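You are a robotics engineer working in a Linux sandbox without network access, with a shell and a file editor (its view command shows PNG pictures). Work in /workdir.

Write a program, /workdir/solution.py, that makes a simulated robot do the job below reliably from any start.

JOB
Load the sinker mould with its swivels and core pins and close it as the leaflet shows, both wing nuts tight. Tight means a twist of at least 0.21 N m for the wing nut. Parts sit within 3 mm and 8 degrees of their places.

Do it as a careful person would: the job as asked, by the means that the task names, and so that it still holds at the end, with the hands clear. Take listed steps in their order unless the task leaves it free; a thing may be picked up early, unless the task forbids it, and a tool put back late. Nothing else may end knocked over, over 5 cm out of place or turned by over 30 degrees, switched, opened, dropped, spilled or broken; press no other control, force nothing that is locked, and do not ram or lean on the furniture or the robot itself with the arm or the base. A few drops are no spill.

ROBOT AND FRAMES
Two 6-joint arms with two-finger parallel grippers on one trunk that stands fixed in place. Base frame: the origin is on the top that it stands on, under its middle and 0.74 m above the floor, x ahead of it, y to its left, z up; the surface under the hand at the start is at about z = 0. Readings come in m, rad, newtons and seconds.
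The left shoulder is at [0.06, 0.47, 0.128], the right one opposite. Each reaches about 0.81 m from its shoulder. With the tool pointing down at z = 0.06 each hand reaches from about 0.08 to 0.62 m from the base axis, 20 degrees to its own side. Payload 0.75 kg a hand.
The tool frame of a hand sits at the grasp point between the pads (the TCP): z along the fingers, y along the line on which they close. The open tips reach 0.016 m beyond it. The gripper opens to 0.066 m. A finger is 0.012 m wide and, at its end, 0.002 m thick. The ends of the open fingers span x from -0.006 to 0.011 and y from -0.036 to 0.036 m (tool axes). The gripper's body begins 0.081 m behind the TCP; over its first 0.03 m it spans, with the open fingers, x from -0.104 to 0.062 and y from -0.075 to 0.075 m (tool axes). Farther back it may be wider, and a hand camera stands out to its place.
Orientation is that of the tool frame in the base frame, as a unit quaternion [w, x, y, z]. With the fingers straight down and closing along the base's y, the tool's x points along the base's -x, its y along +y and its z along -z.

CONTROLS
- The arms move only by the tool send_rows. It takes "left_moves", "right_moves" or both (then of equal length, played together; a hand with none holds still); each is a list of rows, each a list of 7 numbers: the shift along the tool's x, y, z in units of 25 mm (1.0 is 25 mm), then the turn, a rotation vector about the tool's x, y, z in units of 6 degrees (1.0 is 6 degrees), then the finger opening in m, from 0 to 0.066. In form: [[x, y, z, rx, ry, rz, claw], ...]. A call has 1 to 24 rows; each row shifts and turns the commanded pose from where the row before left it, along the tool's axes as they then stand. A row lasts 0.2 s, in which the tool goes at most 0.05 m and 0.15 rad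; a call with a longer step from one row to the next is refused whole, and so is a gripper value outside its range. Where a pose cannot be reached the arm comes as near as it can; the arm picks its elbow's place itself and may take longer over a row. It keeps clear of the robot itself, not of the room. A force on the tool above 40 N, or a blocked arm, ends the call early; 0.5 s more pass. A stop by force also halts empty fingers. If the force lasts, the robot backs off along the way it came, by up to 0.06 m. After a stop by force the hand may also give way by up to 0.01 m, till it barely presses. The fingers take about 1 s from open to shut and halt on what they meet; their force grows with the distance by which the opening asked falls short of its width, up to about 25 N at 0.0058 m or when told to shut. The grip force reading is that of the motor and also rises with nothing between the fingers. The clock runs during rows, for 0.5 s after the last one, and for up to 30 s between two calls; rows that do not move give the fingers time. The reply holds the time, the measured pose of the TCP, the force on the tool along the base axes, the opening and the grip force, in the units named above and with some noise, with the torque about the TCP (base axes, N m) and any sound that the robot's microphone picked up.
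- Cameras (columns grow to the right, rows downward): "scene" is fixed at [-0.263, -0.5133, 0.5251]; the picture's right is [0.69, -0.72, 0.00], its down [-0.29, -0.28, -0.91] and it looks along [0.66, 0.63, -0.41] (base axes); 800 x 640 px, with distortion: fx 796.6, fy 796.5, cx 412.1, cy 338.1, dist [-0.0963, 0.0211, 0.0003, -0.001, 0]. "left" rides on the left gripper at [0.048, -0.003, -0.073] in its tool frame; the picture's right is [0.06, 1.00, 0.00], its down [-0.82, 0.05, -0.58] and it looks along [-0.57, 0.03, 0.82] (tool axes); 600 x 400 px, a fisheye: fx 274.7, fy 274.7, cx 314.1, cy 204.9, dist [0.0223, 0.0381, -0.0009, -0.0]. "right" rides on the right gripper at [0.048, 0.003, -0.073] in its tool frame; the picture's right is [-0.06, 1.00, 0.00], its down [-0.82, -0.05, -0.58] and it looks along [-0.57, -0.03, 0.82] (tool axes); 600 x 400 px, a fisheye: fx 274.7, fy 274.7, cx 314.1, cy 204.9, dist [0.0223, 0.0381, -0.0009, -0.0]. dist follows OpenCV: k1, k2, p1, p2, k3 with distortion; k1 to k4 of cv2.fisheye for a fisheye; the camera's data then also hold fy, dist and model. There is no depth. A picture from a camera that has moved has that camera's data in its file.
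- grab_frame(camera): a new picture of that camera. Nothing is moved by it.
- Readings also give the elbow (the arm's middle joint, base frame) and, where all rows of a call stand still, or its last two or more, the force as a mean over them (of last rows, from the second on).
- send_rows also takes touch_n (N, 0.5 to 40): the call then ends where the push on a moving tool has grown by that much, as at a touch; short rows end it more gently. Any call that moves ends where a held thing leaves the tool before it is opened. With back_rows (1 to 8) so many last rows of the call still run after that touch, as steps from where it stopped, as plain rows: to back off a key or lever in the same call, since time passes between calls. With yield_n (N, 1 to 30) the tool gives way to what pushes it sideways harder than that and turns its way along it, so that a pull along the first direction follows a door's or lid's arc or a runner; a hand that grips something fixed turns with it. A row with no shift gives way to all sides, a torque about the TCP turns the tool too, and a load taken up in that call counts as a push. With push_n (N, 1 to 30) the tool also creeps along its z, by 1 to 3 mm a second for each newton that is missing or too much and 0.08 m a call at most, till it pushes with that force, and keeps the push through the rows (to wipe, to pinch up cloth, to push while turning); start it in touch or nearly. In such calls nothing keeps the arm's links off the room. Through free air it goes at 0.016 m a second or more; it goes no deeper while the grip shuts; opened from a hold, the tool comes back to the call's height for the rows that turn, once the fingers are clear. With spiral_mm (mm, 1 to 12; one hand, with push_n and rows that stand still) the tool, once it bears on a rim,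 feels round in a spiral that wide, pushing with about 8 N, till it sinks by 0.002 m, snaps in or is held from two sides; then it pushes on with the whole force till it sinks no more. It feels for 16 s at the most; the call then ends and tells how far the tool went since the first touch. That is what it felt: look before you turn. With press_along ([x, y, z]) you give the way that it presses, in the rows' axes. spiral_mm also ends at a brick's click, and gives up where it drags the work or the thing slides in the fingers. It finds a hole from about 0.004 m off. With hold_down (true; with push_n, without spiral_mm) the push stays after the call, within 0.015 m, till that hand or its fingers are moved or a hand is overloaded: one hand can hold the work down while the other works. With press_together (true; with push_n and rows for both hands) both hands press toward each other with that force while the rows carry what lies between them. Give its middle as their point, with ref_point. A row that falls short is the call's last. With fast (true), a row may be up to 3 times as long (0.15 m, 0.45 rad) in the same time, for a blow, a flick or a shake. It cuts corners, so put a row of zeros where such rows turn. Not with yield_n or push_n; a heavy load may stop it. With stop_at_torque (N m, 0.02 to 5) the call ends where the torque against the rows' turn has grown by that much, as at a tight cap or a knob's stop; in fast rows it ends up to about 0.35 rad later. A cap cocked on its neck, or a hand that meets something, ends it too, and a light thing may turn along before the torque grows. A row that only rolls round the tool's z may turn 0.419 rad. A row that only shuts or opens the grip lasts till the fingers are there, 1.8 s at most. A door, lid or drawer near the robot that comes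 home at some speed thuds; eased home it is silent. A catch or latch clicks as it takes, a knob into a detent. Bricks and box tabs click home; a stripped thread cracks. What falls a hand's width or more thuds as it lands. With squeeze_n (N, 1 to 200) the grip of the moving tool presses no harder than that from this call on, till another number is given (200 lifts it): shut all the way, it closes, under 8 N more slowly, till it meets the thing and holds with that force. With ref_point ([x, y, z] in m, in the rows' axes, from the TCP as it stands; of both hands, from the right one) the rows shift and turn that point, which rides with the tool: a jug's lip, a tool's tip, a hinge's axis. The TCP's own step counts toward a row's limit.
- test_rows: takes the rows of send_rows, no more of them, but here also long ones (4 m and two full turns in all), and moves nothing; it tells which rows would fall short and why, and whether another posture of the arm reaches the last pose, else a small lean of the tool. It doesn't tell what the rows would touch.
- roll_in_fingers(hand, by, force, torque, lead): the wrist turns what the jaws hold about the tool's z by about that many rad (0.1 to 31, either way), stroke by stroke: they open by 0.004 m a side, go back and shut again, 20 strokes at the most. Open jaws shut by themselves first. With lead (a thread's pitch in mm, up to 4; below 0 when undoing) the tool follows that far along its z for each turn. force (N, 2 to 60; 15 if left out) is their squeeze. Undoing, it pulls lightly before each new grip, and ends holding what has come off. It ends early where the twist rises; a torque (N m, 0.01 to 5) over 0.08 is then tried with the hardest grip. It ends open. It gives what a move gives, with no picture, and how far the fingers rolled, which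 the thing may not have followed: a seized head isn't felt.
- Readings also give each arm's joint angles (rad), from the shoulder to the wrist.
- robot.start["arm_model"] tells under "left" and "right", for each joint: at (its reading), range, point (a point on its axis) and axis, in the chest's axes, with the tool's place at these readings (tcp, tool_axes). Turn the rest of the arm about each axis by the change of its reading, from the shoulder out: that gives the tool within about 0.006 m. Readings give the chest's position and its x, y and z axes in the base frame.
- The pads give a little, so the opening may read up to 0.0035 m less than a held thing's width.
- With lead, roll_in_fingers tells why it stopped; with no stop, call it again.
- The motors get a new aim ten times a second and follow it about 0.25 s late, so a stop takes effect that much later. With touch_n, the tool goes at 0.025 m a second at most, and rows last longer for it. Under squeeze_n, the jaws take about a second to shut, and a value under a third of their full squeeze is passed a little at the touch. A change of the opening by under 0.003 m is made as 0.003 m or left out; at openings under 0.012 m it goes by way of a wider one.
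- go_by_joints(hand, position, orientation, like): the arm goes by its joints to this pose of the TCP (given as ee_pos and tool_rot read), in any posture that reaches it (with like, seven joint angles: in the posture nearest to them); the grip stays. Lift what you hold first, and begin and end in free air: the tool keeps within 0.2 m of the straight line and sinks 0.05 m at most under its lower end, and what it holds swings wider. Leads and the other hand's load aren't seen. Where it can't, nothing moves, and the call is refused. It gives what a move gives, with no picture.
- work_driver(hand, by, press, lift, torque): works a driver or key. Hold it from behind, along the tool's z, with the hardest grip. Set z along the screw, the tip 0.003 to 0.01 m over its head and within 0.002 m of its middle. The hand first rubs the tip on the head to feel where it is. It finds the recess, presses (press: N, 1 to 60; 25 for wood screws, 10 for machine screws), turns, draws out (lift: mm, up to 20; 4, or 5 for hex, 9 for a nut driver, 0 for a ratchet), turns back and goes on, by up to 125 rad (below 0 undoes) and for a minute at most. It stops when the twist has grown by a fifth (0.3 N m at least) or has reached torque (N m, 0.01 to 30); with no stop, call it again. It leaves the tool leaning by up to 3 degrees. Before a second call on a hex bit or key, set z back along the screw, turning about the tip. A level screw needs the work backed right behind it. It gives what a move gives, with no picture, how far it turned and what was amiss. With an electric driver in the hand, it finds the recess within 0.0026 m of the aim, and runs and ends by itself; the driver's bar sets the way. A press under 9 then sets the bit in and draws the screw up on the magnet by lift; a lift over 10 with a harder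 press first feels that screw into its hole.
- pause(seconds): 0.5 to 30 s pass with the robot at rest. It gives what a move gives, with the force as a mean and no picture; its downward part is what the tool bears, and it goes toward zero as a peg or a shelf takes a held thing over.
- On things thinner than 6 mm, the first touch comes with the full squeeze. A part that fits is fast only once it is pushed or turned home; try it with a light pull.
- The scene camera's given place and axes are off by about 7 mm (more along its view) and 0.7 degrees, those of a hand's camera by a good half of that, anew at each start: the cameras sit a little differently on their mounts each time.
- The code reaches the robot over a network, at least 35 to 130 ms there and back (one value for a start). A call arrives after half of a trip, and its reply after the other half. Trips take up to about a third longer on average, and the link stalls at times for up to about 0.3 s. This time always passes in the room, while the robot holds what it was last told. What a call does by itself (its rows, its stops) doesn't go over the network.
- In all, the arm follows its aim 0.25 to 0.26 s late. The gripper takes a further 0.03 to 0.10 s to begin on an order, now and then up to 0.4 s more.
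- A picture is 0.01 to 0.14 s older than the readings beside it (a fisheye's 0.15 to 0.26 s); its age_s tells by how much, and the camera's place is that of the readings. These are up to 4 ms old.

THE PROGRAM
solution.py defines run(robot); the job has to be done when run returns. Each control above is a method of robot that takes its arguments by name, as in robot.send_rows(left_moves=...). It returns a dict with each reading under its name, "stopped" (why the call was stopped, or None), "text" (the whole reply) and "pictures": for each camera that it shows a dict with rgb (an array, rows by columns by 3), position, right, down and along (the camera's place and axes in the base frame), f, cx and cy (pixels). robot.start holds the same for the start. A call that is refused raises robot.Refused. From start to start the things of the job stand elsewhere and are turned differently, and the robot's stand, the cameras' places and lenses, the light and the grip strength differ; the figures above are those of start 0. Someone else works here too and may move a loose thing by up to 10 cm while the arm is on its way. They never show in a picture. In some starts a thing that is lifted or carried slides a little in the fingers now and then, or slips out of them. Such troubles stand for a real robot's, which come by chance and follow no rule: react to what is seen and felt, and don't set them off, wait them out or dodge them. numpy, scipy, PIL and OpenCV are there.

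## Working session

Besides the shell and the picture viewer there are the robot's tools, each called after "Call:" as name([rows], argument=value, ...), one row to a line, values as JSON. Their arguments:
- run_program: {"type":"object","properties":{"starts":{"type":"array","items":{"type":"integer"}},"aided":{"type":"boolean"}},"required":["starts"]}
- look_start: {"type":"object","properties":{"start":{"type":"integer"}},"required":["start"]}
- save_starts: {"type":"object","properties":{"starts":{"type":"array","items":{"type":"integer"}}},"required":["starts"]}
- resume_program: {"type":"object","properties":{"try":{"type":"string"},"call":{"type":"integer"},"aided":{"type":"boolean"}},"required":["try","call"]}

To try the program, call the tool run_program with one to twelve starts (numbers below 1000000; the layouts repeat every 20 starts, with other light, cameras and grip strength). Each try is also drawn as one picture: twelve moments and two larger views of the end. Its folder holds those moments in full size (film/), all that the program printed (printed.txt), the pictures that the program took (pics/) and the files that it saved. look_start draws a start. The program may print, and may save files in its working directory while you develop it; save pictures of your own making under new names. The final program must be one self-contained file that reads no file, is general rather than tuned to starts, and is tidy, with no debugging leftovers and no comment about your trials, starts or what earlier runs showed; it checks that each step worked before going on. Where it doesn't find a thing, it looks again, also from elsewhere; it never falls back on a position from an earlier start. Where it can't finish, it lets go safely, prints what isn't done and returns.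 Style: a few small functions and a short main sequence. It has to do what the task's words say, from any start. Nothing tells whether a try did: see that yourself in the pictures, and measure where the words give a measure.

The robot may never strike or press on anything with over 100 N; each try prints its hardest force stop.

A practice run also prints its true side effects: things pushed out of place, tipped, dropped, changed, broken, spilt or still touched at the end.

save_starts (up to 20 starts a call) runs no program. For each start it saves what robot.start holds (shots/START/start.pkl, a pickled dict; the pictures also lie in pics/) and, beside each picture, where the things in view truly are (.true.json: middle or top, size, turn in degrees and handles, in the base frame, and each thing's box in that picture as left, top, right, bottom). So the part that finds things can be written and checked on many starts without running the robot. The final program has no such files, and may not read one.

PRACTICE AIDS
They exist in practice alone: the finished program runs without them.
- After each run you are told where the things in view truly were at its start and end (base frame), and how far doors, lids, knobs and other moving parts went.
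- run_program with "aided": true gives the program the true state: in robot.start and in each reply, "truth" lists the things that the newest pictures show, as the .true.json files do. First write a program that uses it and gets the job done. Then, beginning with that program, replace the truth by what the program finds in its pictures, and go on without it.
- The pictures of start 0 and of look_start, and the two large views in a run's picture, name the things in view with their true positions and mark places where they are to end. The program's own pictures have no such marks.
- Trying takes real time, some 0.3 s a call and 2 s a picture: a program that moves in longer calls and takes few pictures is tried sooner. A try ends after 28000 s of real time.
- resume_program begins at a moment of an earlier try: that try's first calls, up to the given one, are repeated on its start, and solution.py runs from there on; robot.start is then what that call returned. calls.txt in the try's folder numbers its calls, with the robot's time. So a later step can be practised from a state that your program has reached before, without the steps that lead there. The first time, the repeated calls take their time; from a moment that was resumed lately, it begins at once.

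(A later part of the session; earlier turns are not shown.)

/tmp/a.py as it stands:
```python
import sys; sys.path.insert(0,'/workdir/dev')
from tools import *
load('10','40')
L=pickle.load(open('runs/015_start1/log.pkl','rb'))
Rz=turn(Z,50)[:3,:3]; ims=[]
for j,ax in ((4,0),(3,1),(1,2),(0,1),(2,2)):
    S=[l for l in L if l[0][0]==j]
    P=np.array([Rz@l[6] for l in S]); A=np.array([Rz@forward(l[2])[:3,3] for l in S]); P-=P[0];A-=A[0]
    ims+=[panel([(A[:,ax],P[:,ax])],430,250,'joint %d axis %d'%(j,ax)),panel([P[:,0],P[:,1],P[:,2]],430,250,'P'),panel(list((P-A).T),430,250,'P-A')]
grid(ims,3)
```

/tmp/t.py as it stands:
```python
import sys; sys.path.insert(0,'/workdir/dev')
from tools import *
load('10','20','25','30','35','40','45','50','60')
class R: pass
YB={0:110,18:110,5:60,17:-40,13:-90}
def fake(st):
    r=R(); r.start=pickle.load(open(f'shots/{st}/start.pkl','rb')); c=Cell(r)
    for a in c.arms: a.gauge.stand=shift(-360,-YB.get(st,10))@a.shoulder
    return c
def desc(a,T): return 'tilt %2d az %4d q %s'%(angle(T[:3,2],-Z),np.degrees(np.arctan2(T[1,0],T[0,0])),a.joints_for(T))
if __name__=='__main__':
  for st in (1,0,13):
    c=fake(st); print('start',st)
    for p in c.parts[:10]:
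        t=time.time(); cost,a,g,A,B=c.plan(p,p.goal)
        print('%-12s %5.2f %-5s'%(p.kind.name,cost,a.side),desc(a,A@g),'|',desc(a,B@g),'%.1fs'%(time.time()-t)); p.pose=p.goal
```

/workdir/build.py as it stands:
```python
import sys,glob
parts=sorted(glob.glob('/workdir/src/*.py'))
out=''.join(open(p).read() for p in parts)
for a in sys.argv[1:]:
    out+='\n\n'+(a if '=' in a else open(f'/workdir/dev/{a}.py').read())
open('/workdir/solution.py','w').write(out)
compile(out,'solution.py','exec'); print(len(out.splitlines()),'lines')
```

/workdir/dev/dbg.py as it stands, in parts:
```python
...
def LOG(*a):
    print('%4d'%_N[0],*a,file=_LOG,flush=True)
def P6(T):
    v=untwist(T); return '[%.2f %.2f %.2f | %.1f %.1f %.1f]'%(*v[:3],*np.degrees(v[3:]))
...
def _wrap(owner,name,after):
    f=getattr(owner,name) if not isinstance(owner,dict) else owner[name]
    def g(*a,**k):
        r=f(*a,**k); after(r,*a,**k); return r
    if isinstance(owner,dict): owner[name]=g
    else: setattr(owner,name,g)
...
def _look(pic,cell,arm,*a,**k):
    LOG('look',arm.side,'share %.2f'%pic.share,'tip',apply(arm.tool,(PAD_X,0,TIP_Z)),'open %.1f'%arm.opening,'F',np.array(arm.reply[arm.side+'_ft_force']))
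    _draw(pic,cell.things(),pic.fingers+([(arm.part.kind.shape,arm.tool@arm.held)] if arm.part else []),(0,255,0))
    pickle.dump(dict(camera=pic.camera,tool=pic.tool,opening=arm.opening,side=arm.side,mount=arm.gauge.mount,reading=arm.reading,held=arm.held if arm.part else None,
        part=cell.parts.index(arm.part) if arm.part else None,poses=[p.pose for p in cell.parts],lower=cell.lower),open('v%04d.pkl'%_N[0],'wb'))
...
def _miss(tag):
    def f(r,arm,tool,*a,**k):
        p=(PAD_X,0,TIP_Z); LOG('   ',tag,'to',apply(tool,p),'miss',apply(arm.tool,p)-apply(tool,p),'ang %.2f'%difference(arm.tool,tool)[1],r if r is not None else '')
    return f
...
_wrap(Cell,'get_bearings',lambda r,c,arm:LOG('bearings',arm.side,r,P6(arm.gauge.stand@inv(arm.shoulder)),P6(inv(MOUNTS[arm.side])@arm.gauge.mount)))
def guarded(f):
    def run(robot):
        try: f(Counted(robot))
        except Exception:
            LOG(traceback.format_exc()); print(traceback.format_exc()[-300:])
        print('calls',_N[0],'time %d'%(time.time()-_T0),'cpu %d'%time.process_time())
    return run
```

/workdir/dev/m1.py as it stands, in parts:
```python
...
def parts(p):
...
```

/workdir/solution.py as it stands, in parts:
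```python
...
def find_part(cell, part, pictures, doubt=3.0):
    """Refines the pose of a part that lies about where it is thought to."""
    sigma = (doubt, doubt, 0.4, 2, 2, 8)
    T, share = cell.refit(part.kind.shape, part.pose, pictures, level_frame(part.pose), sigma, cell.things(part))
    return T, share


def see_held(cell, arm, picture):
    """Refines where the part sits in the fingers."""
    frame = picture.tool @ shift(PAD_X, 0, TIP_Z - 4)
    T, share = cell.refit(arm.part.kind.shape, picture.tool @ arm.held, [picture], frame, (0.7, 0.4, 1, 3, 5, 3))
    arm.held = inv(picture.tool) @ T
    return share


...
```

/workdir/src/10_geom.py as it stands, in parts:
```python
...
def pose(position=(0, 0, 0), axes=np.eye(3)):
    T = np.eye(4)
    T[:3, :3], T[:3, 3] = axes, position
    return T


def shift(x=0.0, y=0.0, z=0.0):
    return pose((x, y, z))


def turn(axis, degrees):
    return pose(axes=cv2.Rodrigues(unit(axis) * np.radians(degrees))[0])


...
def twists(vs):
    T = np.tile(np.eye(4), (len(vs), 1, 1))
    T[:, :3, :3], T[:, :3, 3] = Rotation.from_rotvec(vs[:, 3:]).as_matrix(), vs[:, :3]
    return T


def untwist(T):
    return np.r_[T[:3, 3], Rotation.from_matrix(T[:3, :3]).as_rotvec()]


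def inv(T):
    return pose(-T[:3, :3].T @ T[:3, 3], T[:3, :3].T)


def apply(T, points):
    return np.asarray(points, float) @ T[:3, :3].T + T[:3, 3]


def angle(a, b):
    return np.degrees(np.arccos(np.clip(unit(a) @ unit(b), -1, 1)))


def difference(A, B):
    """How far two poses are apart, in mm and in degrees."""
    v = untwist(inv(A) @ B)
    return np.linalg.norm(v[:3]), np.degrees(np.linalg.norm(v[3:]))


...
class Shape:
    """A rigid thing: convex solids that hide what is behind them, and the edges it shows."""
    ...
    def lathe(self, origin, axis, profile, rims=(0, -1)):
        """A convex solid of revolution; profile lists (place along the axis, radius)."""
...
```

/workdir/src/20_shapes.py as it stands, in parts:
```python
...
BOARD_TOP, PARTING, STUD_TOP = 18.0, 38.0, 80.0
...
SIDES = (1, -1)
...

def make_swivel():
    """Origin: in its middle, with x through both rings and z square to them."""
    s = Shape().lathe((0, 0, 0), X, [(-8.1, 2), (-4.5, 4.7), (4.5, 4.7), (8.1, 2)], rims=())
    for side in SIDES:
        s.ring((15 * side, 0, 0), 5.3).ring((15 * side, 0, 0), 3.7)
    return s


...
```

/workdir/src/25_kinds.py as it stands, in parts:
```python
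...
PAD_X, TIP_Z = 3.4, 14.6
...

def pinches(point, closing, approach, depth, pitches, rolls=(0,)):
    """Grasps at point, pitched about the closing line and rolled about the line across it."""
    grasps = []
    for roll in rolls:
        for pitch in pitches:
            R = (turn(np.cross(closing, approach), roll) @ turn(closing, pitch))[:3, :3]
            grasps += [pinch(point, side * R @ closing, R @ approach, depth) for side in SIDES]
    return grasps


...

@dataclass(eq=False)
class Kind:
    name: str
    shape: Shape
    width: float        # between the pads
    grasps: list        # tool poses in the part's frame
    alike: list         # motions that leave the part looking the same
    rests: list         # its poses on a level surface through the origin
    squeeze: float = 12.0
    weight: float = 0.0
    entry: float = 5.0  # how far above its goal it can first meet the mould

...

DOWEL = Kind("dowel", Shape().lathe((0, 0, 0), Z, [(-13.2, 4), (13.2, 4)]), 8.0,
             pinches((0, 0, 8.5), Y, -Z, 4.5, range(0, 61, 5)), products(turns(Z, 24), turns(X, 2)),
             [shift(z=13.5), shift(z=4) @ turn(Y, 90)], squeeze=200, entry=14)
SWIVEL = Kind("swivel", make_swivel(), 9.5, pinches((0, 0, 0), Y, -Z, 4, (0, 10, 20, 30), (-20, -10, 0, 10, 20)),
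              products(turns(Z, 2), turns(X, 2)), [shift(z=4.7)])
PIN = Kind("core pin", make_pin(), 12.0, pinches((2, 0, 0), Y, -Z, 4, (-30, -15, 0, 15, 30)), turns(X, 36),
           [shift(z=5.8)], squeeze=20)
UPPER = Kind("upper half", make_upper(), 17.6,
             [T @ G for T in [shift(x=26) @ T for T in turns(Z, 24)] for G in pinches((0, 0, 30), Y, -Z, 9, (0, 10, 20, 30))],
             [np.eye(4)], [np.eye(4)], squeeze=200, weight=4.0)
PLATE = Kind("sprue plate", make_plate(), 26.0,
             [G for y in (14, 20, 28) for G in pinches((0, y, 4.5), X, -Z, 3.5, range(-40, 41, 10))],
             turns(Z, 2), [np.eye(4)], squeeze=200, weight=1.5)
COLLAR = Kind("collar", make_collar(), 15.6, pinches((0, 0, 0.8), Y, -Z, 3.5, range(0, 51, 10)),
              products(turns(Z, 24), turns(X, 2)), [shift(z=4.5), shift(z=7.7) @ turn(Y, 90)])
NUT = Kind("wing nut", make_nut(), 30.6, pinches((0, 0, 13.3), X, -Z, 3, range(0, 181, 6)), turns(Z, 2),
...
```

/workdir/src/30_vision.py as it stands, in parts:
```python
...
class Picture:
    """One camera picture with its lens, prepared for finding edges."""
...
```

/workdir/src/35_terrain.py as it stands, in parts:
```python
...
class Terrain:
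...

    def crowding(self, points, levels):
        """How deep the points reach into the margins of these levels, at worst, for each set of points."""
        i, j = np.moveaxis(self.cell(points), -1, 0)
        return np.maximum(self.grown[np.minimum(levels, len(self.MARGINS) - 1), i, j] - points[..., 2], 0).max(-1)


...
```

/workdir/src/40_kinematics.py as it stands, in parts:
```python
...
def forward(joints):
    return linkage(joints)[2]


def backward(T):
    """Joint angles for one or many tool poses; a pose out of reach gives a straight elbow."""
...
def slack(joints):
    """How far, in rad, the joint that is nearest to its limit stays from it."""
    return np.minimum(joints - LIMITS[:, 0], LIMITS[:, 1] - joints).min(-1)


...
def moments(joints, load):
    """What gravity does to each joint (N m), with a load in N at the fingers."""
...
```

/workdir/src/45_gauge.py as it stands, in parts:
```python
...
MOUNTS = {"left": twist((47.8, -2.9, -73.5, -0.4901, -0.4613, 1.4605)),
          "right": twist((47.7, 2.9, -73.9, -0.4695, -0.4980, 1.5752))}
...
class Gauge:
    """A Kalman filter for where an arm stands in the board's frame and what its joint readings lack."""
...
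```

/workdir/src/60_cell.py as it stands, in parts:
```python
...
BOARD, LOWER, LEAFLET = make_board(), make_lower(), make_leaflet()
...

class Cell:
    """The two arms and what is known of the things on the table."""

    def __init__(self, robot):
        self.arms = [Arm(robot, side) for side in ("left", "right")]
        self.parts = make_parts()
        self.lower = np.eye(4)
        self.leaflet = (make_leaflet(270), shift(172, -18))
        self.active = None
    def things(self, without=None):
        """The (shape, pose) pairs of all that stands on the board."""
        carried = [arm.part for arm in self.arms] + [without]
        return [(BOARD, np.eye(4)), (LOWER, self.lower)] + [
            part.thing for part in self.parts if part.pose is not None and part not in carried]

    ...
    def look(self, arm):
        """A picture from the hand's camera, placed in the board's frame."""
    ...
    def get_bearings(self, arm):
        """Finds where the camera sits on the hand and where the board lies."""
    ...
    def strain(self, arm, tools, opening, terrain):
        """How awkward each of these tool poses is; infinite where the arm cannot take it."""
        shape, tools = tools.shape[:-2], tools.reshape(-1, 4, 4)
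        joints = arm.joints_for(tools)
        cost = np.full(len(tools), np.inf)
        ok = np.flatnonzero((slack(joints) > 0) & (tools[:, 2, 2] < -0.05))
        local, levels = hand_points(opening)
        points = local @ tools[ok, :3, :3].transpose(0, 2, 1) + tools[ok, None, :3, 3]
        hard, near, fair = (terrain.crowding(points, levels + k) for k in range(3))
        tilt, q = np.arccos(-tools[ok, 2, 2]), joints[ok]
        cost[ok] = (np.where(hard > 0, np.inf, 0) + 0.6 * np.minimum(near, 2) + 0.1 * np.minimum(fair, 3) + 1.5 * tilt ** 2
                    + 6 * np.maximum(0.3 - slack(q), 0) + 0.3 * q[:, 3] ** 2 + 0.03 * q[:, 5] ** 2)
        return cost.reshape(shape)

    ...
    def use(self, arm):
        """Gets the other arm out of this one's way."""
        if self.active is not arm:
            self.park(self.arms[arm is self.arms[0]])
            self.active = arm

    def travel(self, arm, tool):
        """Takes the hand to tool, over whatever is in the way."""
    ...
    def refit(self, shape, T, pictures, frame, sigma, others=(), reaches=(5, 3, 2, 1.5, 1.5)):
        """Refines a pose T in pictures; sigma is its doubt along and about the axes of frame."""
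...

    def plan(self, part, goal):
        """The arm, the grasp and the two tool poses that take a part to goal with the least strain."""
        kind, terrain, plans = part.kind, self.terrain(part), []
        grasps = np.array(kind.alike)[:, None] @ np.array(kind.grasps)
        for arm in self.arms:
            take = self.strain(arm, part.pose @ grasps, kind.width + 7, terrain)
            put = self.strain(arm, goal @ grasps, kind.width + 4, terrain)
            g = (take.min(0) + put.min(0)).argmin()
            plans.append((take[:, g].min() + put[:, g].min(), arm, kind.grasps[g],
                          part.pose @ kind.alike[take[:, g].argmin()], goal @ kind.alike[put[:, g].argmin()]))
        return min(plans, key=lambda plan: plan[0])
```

Call:
run_program(starts=[1])

```text
start 1: the program ran to its end; ended at 295 s after 248 calls; force stops 0; side effects: none; picture: runs/015_start1/film.png
truly, at the start (base frame, m): locating dowel middle [0.445, 0.34, 0.035], turned -90.0 degrees; locating dowel middle [0.445, 0.3, 0.035], turned -90.0 degrees; barrel swivel middle [0.275, 0.265, 0.03], turned -90.0 degrees; barrel swivel middle [0.275, 0.22, 0.03], turned -90.0 degrees; barrel swivel middle [0.275, 0.175, 0.03], turned -90.0 degrees; core pin middle [0.289, -0.155, 0.031], turned -90.0 degrees; core pin middle [0.289, -0.2, 0.031], turned -90.0 degrees; core pin middle [0.289, -0.245, 0.031], turned -90.0 degrees; upper mould half middle [0.37, 0.265, 0.047], turned -90.0 degrees; sprue plate middle [0.455, -0.245, 0.03], turned -90.0 degrees; spacer collar middle [0.391, -0.178, 0.023], turned -46.0 degrees; spacer collar middle [0.486, -0.098, 0.023], turned 16.0 degrees; wing nut middle [0.409, -0.347, 0.023], turned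 171.0 degrees; wing nut middle [0.326, -0.355, 0.023], turned -125.0 degrees; lower mould half middle [0.393, 0.01, 0.049], turned -90.0 degrees; mould project board middle [0.36, 0.01, 0.017], turned -90.0 degrees
truly, at the end (base frame, m): locating dowel middle [0.445, 0.34, 0.035], turned -90.0 degrees; locating dowel middle [0.445, 0.3, 0.035], turned -90.0 degrees; barrel swivel middle [0.275, 0.265, 0.03], turned -90.0 degrees; barrel swivel middle [0.275, 0.22, 0.03], turned -90.0 degrees; barrel swivel middle [0.275, 0.175, 0.03], turned -90.0 degrees; core pin middle [0.289, -0.155, 0.031], turned -90.0 degrees; core pin middle [0.289, -0.2, 0.031], turned -90.0 degrees; core pin middle [0.289, -0.245, 0.031], turned -90.0 degrees; upper mould half middle [0.37, 0.265, 0.047], turned -90.0 degrees; sprue plate middle [0.455, -0.245, 0.03], turned -90.0 degrees; spacer collar middle [0.391, -0.178, 0.023], turned -46.0 degrees; spacer collar middle [0.486, -0.098, 0.023], turned 16.0 degrees; wing nut middle [0.409, -0.347, 0.023], turned 171.0 degrees; wing nut middle [0.326, -0.355, 0.023], turned -125.0 degrees; lower mould half middle [0.393, 0.01, 0.049], turned -90.0 degrees; mould project board middle [0.36, 0.01, 0.017], turned -90.0 degrees
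```

```bash
cd /workdir && python3 /tmp/a.py
```

```text
(no output)
```

View /tmp/a.png

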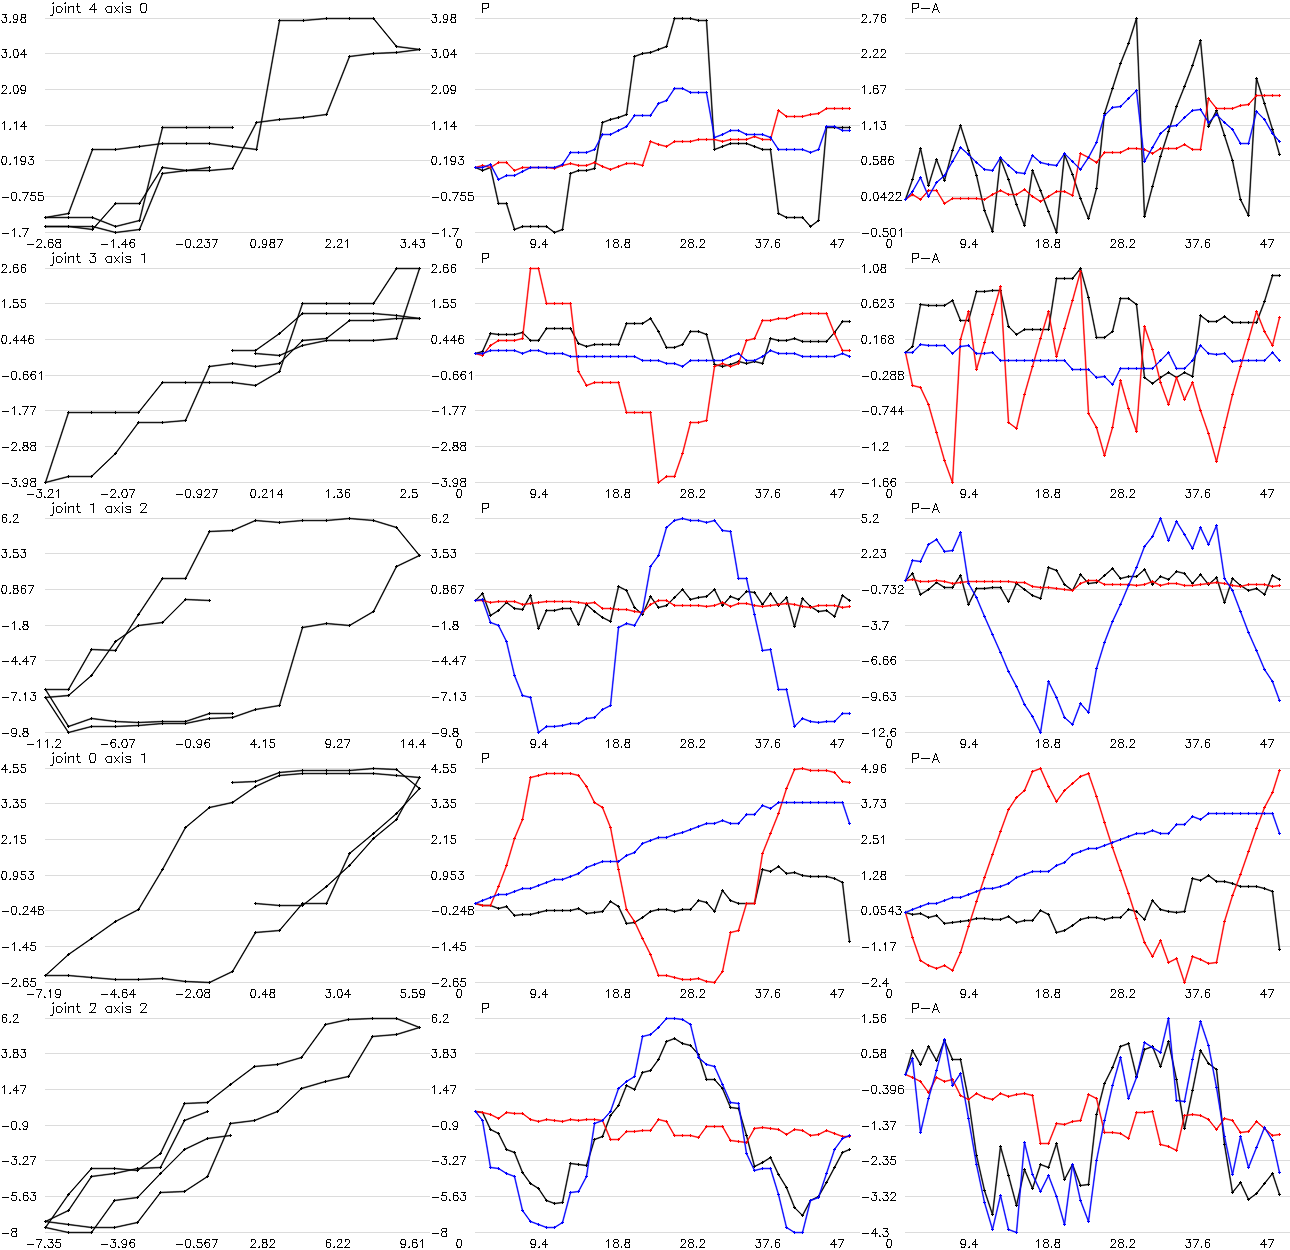

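```bash
cd /workdir
cat > src/50_arm.py <<'E'


# ----------------------------------------------------------------------- arm

OPEN = 66.0
PAD = np.array([PAD_X, 0, TIP_Z - 4])
SAG = np.array([0, 2.3, 2.3, 6, 6, 0]) / 1000       # rad that each joint gives to one N m


class Trouble(Exception):
    """A step did not work out as planned."""


class Arm:
    """Drives one arm in the board's frame, making up for its joints' sag and offsets."""

    def __init__(self, robot, side):
        self.robot, self.side = robot, side
        start = robot.start
        self.shoulder = shift(*1000 * np.add(start["chest position"], start["arm_model"][side]["point"][1]))
        self.gauge = Gauge(self.shoulder, MOUNTS[side])
        self.aim, self.asked = None, OPEN
        self.part, self.held = None, None
        self.read(start)

    def read(self, reply):
        axes = Rotation.from_quat(np.roll(reply[self.side + "_tool_rot"], -1)).as_matrix()
        self.reading = backward(inv(self.shoulder) @ pose(1000 * np.array(reply[self.side + "_ee_pos"]), axes))
        self.opening = 1000 * reply[self.side + "_opening"]
        self.reply = reply

    @property
    def joints(self):
        return self.reading + self.gauge.offsets

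    @property
    def tool(self):
        return self.gauge.stand @ forward(self.joints)

    def joints_for(self, tool):
        return backward(inv(self.gauge.stand) @ tool)

    def aim_for(self, joints):
        return joints - self.gauge.offsets - SAG * moments(joints, self.part.kind.weight if self.part else 0)

    def take_over(self):
        """Sets the motors' aim afresh, to where the arm is."""
        self.aim = self.aim_for(self.joints)
        T = self.shoulder @ forward(self.aim)
        self.read(self.robot.go_by_joints(hand=self.side, position=(T[:3, 3] / 1000).tolist(),
                                          orientation=np.roll(Rotation.from_matrix(T[:3, :3]).as_quat(), 1).tolist()))

    def send(self, aims, **options):
        """Plays joint aims, a row for each."""
        poses = forward(np.vstack([self.aim, aims]))
        steps = [untwist(inv(A) @ B) for A, B in zip(poses, poses[1:])]
        rows = [np.r_[s[:3] / 25, np.degrees(s[3:]) / 6, self.asked / 1000].round(6).tolist() for s in steps]
        for first in range(0, len(rows), 24):
            self.read(self.robot.send_rows(**{self.side + "_moves": rows[first:first + 24]}, **options))
            if self.reply["stopped"]:
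                self.take_over()
                raise Trouble(f"the {self.side} arm was stopped")
        self.aim = aims[-1]

    def swing(self, corners, pace=1.0):
        """Runs along straight lines in joint space through corners, easing in and out."""
        corners = [self.aim] + [self.aim_for(corner) for corner in corners]
        line = np.vstack([np.linspace(a, b, 8, False) for a, b in zip(corners, corners[1:])] + corners[-1:])
        poses = forward(line)
        steps = np.array([difference(A, B) for A, B in zip(poses, poses[1:])]) / (38, 7.5)
        rows = np.r_[0, np.cumsum(steps.max(1) + 1e-6)]
        n = int(rows[-1] / pace) + 4
        speed = np.minimum(np.minimum(np.arange(1, n + 1), np.arange(n, 0, -1)), 4)
        along = np.cumsum(speed) / speed.sum() * rows[-1]
        self.send(np.array([np.interp(along, rows, column) for column in line.T]).T)

    def glide(self, tool, pace=0.15):
        """Goes to tool along a straight line."""
        start = self.tool
        way = untwist(inv(start) @ tool)
        n = 1 + int(np.linalg.norm(way[:3]) / 15)
        self.swing(list(self.joints_for(start @ twists(np.outer(np.arange(1, n + 1) / n, way)))), pace)

    def nudge(self, *ways):
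        """Shifts the aim by each of these ways in turn, a row for each."""
        steps = np.cumsum(ways, axis=0) @ self.tool[:3, :3]
        self.send(backward(np.array([forward(self.aim) @ shift(*step) for step in steps])))

    def settle(self, tool, within, point=PAD, tries=25):
        """Brings a point of the tool, from above, to where it is at tool: within so many mm level and in height."""
        for _ in range(tries):
            miss = apply(tool, point) - apply(self.tool, point)
            off = np.hypot(*miss[:2])
            if off < within[0] and abs(miss[2]) < within[1]:
                return True
            sink = np.clip(-miss[2] - max(off - 1.5 * within[0], 0), min(-miss[2], 0), 2.5)
            self.nudge((*np.clip(0.7 * miss[:2], -2, 2), -max(sink, -2)))
        return False

    def feel_in(self, force, spiral):
        """Presses the held part straight down, feeling round for its seat."""
        rows = [[0] * 6 + [self.asked / 1000]] * 24
        self.read(self.robot.send_rows(**{self.side + "_moves": rows}, push_n=force, spiral_mm=spiral,
                                       press_along=(-self.tool[2, :3]).tolist()))
        self.aim = self.aim_for(self.joints)

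    def grip(self, opening, squeeze=None):
        self.asked = float(np.clip(opening, 0, OPEN))
        self.send([self.aim], **({"squeeze_n": squeeze} if squeeze else {}))

    def picture(self):
        return Picture(self.robot.grab_frame(camera=self.side)["pictures"][self.side])
E
python3 - <<'E'
p='/workdir/src/25_kinds.py'
s=open(p).read()
s=s.replace("def pinches(point, closing, approach, depth, pitches, rolls=(0,)):","def pinches(point, closing, approach, depth, pitches, rolls=(0,), sides=SIDES):")
s=s.replace("for side in SIDES]\n    return grasps","for side in sides]\n    return grasps")
s=s.replace('''Shape().lathe((0, 0, 0), Z, [(-13.2, 4), (13.2, 4)]), 8.0,
             pinches((0, 0, 8.5), Y, -Z, 4.5, range(0, 61, 5)), products''','''make_dowel(), 8.0,
             pinches((0, 0, 8.5), Y, -Z, 4.5, range(-40, 11, 5), sides=(1,)), products''')
s=s.replace("[shift(z=4.7)])","[shift(z=4.7)], entry=3)")
s=s.replace("[shift(z=5.8)], squeeze=20)","[shift(z=5.8)], squeeze=20, entry=3)")
s=s.replace("squeeze=200, weight=4.0)","squeeze=200, weight=4.0, entry=42)")
s=s.replace("""[G for y in (14, 20, 28) for G in pinches((0, y, 4.5), X, -Z, 3.5, range(-40, 41, 10))]""","""[G for y in (9, 12, 15, 20) for pitch in range(-40, 41, 10)
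              for G in pinches((0, y, 4.5 + abs(pitch) / 20), X, -Z, 3.2, [pitch])]""")
s=s.replace("squeeze=200, weight=1.5)","squeeze=200, weight=1.5, entry=28)")
s=s.replace("shift(z=7.7) @ turn(Y, 90)])","shift(z=7.7) @ turn(Y, 90)], entry=20)")
open(p,'w').write(s)
p='/workdir/src/20_shapes.py'
s=open(p).read()
s=s.replace('''def make_swivel''','''def make_dowel():
    return Shape().lathe((0, 0, 0), Z, [(-13.3, 3.3), (-12.5, 4), (12.5, 4), (13.3, 3.3)])


def make_swivel''')
open(p,'w').write(s)
p='/workdir/src/60_cell.py'
s=open(p).read()
s=s.replace("+ 6 * np.maximum(0.3 - slack(q), 0) + 0.3 * q[:, 3] ** 2 + 0.03 * q[:, 5] ** 2)","""+ 6 * np.maximum(0.3 - slack(q), 0) + 2 * np.maximum(-0.5 - q[:, 2], 0)
                    + 0.3 * q[:, 3] ** 2 + 0.03 * q[:, 5] ** 2)""")
i=s.index("    def plan(")
s=s[:i]+'''    def plan(self, part, start, goal, terrain):
        """The carry that takes a part from start to goal with the least strain."""
        kind, plans = part.kind, []
        grasps = np.array(kind.alike)[:, None] @ np.array(kind.grasps)
        for arm in self.arms:
            take = self.strain(arm, start @ grasps, kind.width + 7, terrain)
            put = self.strain(arm, goal @ grasps, kind.width + 4, terrain)
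            g = (take.min(0) + put.min(0)).argmin()
            plans.append(Carry(take[:, g].min() + put[:, g].min(), arm, kind.grasps[g],
                               start @ kind.alike[take[:, g].argmin()], goal @ kind.alike[put[:, g].argmin()]))
        return min(plans, key=lambda plan: plan.strain)

    def next_carry(self, part):
        """The part's way to its goal, or to a free spot between the arms if that eases it."""
        terrain = self.terrain(part)
        direct = self.plan(part, part.pose, part.goal, terrain)
        options = [(direct.strain, direct)]
        if direct.strain > 1.5 and part.kind.rests:
            for x in (-110, -75):
                for y in range(-100, 101, 40):
                    spot = shift(x, y, BOARD_TOP) @ part.kind.rests[0]
                    first, second = self.plan(part, part.pose, spot, terrain), self.plan(part, spot, part.goal, terrain)
                    first.final = False
                    options.append((first.strain + second.strain + 1, first))
        return min(options, key=lambda option: option[0])[1]
'''
s=s.replace('''class Cell:''','''@dataclass
class Carry:
    strain: float
    arm: Arm
    grasp: np.ndarray
    start: np.ndarray
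    end: np.ndarray
    final: bool = True


class Cell:''')
open(p,'w').write(s)
E
cat > src/70_moves.py <<'E'


# --------------------------------------------------------------------- moves

def level_frame(T):
    return pose(T[:3, 3])


def find_part(cell, part, pictures, doubt=3.0):
    """Refines the pose of a part that lies about where it is thought to."""
    sigma = (doubt, doubt, 0.4, 2, 2, 8)
    T, share = cell.refit(part.kind.shape, part.pose, pictures, level_frame(part.pose), sigma, cell.things(part))
    return T, share


def see_held(cell, arm, picture):
    """Refines where the part sits in the fingers."""
    T, share = cell.refit(arm.part.kind.shape, picture.tool @ arm.held, [picture], picture.tool @ shift(*PAD),
                          (0.7, 0.4, 1, 3, 5, 3), cell.things())
    arm.held = inv(picture.tool) @ T
    return share


def pick(cell, arm, part, grasp):
    kind = part.kind
    cell.use(arm)
    cell.travel(arm, shift(z=40) @ part.pose @ grasp)
    arm.grip(kind.width + 9)
    for height in (14, 2):
        part.pose, share = find_part(cell, part, [cell.look(arm)])
        arm.glide(shift(z=height) @ part.pose @ grasp)
    arm.settle(part.pose @ grasp, (0.8, 0.6))
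    arm.grip(0, kind.squeeze)
    arm.send([arm.aim] * 3)
    held = inv(arm.tool) @ part.pose
    arm.part, arm.held = part, shift(y=-apply(held, apply(grasp, PAD))[1]) @ held
    see_held(cell, arm, cell.look(arm))
    arm.glide(shift(z=35) @ arm.tool)
    see_held(cell, arm, cell.look(arm))


def put(cell, arm, goal, final):
    part, kind = arm.part, arm.part.kind
    entry = kind.entry if final else 0
    cell.travel(arm, shift(z=entry + 25) @ goal @ inv(arm.held))
    for height in (7, 2):
        picture = cell.look(arm)
        see_held(cell, arm, picture)
        lower, share = cell.refit(LOWER, cell.lower, [picture], level_frame(goal), (1, 1, 0.3, 0.2, 0.2, 0.4),
                                  [(kind.shape, arm.tool @ arm.held)])
        target = lower @ inv(cell.lower) @ goal @ inv(arm.held)
        point = arm.held[:3, 3]
        arm.glide(shift(z=entry + height) @ target)
    if entry > 5:
        arm.settle(shift(z=entry + 0.5) @ target, (0.6, 1.0), point)
        cell.look(arm)
        arm.feel_in(6, 3)
    else:
        arm.settle(shift(z=0.5) @ target, (0.6, 0.6), point)
    see_held(cell, arm, cell.look(arm))
    part.pose = arm.tool @ arm.held
    arm.grip(kind.width + 7)
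    arm.part = None
    arm.glide(shift(z=30) @ arm.tool)
    arm.take_over()
    part.pose, share = find_part(cell, part, [cell.look(arm)])
E
python3 - <<'E'
p='/workdir/dev/dbg.py'
s=open(p).read()
s=s.replace("p=(PAD_X,0,TIP_Z); LOG","p=a[1] if tag=='settle' and len(a)>1 else PAD; LOG")
s=s.replace("apply(arm.tool,(PAD_X,0,TIP_Z))","apply(arm.tool,PAD)")
s=s.replace("def guarded","""_wrap(Arm,'feel_in',lambda r,arm,*a,**k:LOG('    feel_in',a,'part at',(arm.tool@arm.held)[:3,3],arm.reply['stopped'],[l for l in arm.reply['text'].split('\\n') if not l.startswith(('left_','right_','chest'))]))
def guarded""")
open(p,'w').write(s)
E
cat > dev/t1.py <<'E'
@guarded
def run(robot):
    cell=Cell(robot)
    for a in cell.arms: cell.get_bearings(a)
    for i in WHICH:
        part=cell.parts[i]
        for k in range(2):
            c=cell.next_carry(part); part.pose=c.start
            LOG('=====',part.kind.name,'%.2f'%c.strain,c.arm.side,P6(c.grasp),c.final,c.end[:3,3])
            pick(cell,c.arm,part,c.grasp); put(cell,c.arm,c.end,c.final)
            if c.final: break
E
python3 - <<'E'
s=open('/tmp/t.py').read()
i=s.index("  for st in")
s=s[:i]+'''  for st in (1,0,13):
    c=fake(st); print('start',st)
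    for p in c.parts[:10]:
      for k in range(2):
        t=time.time(); y=c.next_carry(p); a=y.arm
        print('%-12s %5.2f %-5s'%(p.kind.name,y.strain,a.side),desc(a,y.start@y.grasp),'|',desc(a,y.end@y.grasp),y.final or y.end[:2,3],'%.1fs'%(time.time()-t)); p.pose=y.end
        if y.final: break
'''
s=s.replace("return 'tilt %2d az %4d q %s'%(angle(T[:3,2],-Z),np.degrees(np.arctan2(T[1,0],T[0,0])),a.joints_for(T))","q=a.joints_for(T); return 'tilt %2d el %5.2f r %4.1f %4.1f'%(angle(T[:3,2],-Z),q[2],q[3],q[5])")
open('/tmp/t.py','w').write(s)
E
cp /tmp/t.py dev/plantest.py; python3 /tmp/t.py
```

```text
start 1
dowel         0.00 left  tilt  0 el  0.13 r  0.0  0.1 | tilt  0 el -0.49 r  0.0 -0.1 [-75. -20.] 1.5s
dowel         0.23 right tilt  0 el -0.36 r  0.0  0.1 | tilt  0 el -0.49 r  0.0  0.8 True 0.1s
dowel         0.14 left  tilt  5 el  0.11 r -0.0 -0.1 | tilt  5 el -0.48 r -0.1 -0.7 True 0.1s
swivel        0.37 left  tilt  0 el  0.39 r  0.0 -0.9 | tilt  0 el -0.58 r  0.0 -1.0 True 0.1s
swivel        0.20 left  tilt  0 el  0.53 r  0.0 -0.9 | tilt  0 el -0.41 r  0.0 -0.9 True 0.1s
swivel        0.47 left  tilt  0 el  0.65 r  0.0 -0.8 | tilt  0 el -0.24 r  0.0  2.2 True 0.1s
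core pin      0.26 right tilt  0 el  0.35 r  0.0  1.0 | tilt 10 el -0.47 r  0.1  0.9 True 0.1s
core pin      0.11 right tilt  0 el  0.50 r  0.0  0.9 | tilt  0 el -0.53 r  0.0  0.9 True 0.1s
core pin      0.31 right tilt  0 el  0.65 r  0.0 -2.3 | tilt  0 el -0.34 r  0.0 -2.2 True 0.1s
upper half    0.38 left  tilt 20 el  0.56 r -0.2  0.4 | tilt 20 el -0.43 r  0.1 -0.1 True 0.1s
sprue plate   0.76 right tilt 10 el -0.17 r -0.1 -0.9 | tilt 10 el -0.58 r  0.1  2.4 True 0.1s
start 0
dowel         0.89 left  tilt 20 el  0.57 r -0.1  0.1 | tilt 20 el -0.58 r  0.3 -1.1 True 0.1s
dowel         0.10 left  tilt 10 el  0.13 r -0.0 -0.1 | tilt 10 el -0.17 r -0.1 -0.5 True 0.1s
swivel        0.19 left  tilt  0 el  0.68 r  0.0 -0.7 | tilt  0 el -0.08 r  0.0 -0.8 True 0.1s
swivel        0.18 left  tilt  0 el  0.78 r  0.0 -0.6 | tilt  0 el  0.03 r  0.0 -0.8 True 0.1s
swivel        0.51 left  tilt  0 el  0.85 r  0.0 -0.4 | tilt  0 el  0.14 r  0.0  2.4 True 0.1s
core pin      0.11 left  tilt 10 el -0.45 r -0.1 -1.1 | tilt  0 el -0.19 r  0.0 -0.9 True 0.1s
core pin      0.25 left  tilt 20 el -0.50 r -0.2 -1.1 | tilt  0 el -0.32 r  0.0 -0.9 True 0.1s
core pin      0.44 right tilt 15 el  0.43 r -0.3  1.3 | tilt 17 el -0.53 r -0.2  1.2 True 0.1s
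upper half    0.00 left  tilt  0 el  0.44 r  0.0  0.2 | tilt  0 el -0.42 r  0.0 -0.2 True 0.1s
sprue plate   0.10 right tilt  0 el -0.26 r  0.0 -0.9 | tilt  0 el -0.50 r  0.0 -0.4 [-110.  -60.] 0.8s
sprue plate   0.65 left  tilt 10 el -0.34 r  0.1  0.4 | tilt 10 el -0.03 r -0.1 -2.2 True 0.1s
start 13
dowel         0.02 left  tilt  5 el -0.02 r  0.0 -0.1 | tilt  5 el -0.49 r  0.0 -0.1 [-75.  60.] 1.4s
dowel         0.10 right tilt 10 el -0.49 r  0.0  0.0 | tilt 10 el -0.24 r  0.1  0.6 True 0.1s
dowel         0.95 left  tilt 20 el  0.34 r  0.0 -0.0 | tilt 20 el -0.61 r  0.3 -1.1 True 0.1s
swivel        1.38 right tilt 10 el -0.63 r  0.1  1.1 | tilt 10 el -0.45 r -0.1 -2.2 True 0.1s
swivel        1.85 left  tilt 10 el  0.06 r  0.1 -1.1 | tilt 10 el -0.82 r -0.1  2.2 True 0.6s
swivel        1.30 left  tilt 10 el  0.24 r  0.1 -1.0 | tilt 10 el -0.59 r -0.1  2.2 True 0.1s
core pin      0.04 right tilt  0 el  0.66 r  0.0  0.8 | tilt  0 el -0.16 r  0.0  0.9 True 0.1s
core pin      0.03 right tilt  0 el  0.76 r  0.0  0.7 | tilt  0 el -0.05 r  0.0  0.8 True 0.1s
core pin      0.39 right tilt 10 el  0.81 r -0.2 -2.4 | tilt  0 el  0.08 r  0.0 -2.4 True 0.1s
upper half    0.00 left  tilt  0 el -0.01 r  0.0  0.3 | tilt  0 el -0.34 r  0.0 -0.1 [-110.  100.] 1.0s
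upper half    0.05 right tilt  0 el -0.47 r  0.0  0.1 | tilt  0 el -0.52 r  0.0 -0.2 True 0.1s
sprue plate   0.59 right tilt 10 el  0.09 r -0.2 -1.1 | tilt 10 el -0.11 r  0.1  2.3 True 0.1s
```

```bash
cd /workdir && python3 - <<'E'
p='/workdir/src/60_cell.py'
s=open(p).read()
s=s.replace('''                    first, second = self.plan''','''                    if not terrain.is_bare(apply(spot, np.vstack(part.kind.shape.skins))):
                        continue
                    first, second = self.plan''')
open(p,'w').write(s)
p='/workdir/src/35_terrain.py'
s=open(p).read()
s=s.replace('''    def crowding''','''    def is_bare(self, points):
        """Whether nothing stands on the board under or near these points."""
        i, j = self.cell(points).T
        return self.grown[5, i, j].max() < BOARD_TOP + self.MARGINS[5] + 1 and self.heights[i, j].min() > 1

    def crowding''')
open(p,'w').write(s)
E
python3 build.py dbg t1 "WHICH=range(10)"
```

```text
1179 lines
```

Call:
run_program(starts=[1])

```text
start 1: the program ran to its end; ended at 665 s after 559 calls; force stops 0; side effects: md lower is still touched; picture: runs/016_start1/film.png
truly, at the start (base frame, m): locating dowel middle [0.445, 0.34, 0.035], turned -90.0 degrees; locating dowel middle [0.445, 0.3, 0.035], turned -90.0 degrees; barrel swivel middle [0.275, 0.265, 0.03], turned -90.0 degrees; barrel swivel middle [0.275, 0.22, 0.03], turned -90.0 degrees; barrel swivel middle [0.275, 0.175, 0.03], turned -90.0 degrees; core pin middle [0.289, -0.155, 0.031], turned -90.0 degrees; core pin middle [0.289, -0.2, 0.031], turned -90.0 degrees; core pin middle [0.289, -0.245, 0.031], turned -90.0 degrees; upper mould half middle [0.37, 0.265, 0.047], turned -90.0 degrees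; sprue plate middle [0.455, -0.245, 0.03], turned -90.0 degrees; spacer collar middle [0.391, -0.178, 0.023], turned -46.0 degrees; spacer collar middle [0.486, -0.098, 0.023], turned 16.0 degrees; wing nut middle [0.409, -0.347, 0.023], turned 171.0 degrees; wing nut middle [0.326, -0.355, 0.023], turned -125.0 degrees; lower mould half middle [0.393, 0.01, 0.049], turned -90.0 degrees; mould project board middle [0.36, 0.01, 0.017], turned -90.0 degrees
truly, at the end (base frame, m): locating dowel middle [0.425, 0.109, 0.038], turned -78.0 degrees; barrel swivel middle [0.369, 0.08, 0.037], turned 91.0 degrees; barrel swivel middle [0.369, 0.054, 0.039], turned -77.0 degrees; barrel swivel middle [0.371, 0.024, 0.037], turned -89.0 degrees; core pin middle [0.396, -0.004, 0.036], turned -88.0 degrees; core pin middle [0.394, -0.032, 0.036], turned -89.0 degrees; core pin middle [0.394, -0.06, 0.036], turned -89.0 degrees; upper mould half middle [0.41, 0.011, 0.06], turned -89.0 degrees; sprue plate middle [0.455, -0.245, 0.03], turned -90.0 degrees; spacer collar middle [0.391, -0.178, 0.023], turned -46.0 degrees; spacer collar middle [0.486, -0.098, 0.023], turned 16.0 degrees; wing nut middle [0.408, -0.347, 0.023], turned 171.0 degrees; wing nut middle [0.326, -0.355, 0.023], turned -125.0 degrees; lower mould half middle [0.392, 0.01, 0.049], turned -89.0 degrees; mould project board middle [0.359, 0.01, 0.017], turned -90.0 degrees; blue fishing t-shirt middle [0.405, -0.509, 0.035], its own corners (two of the hem, then the upper outer ends) [[0.41, -0.428, 0.002], [0.428, -0.504, 0.001], [0.307, -0.525, 0.001], [0.478, -0.448, 0.003]], the middle of its top edge [0.352, -0.601, 0.002], 17% lying open
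calls 559 time 1218 cpu 36
```

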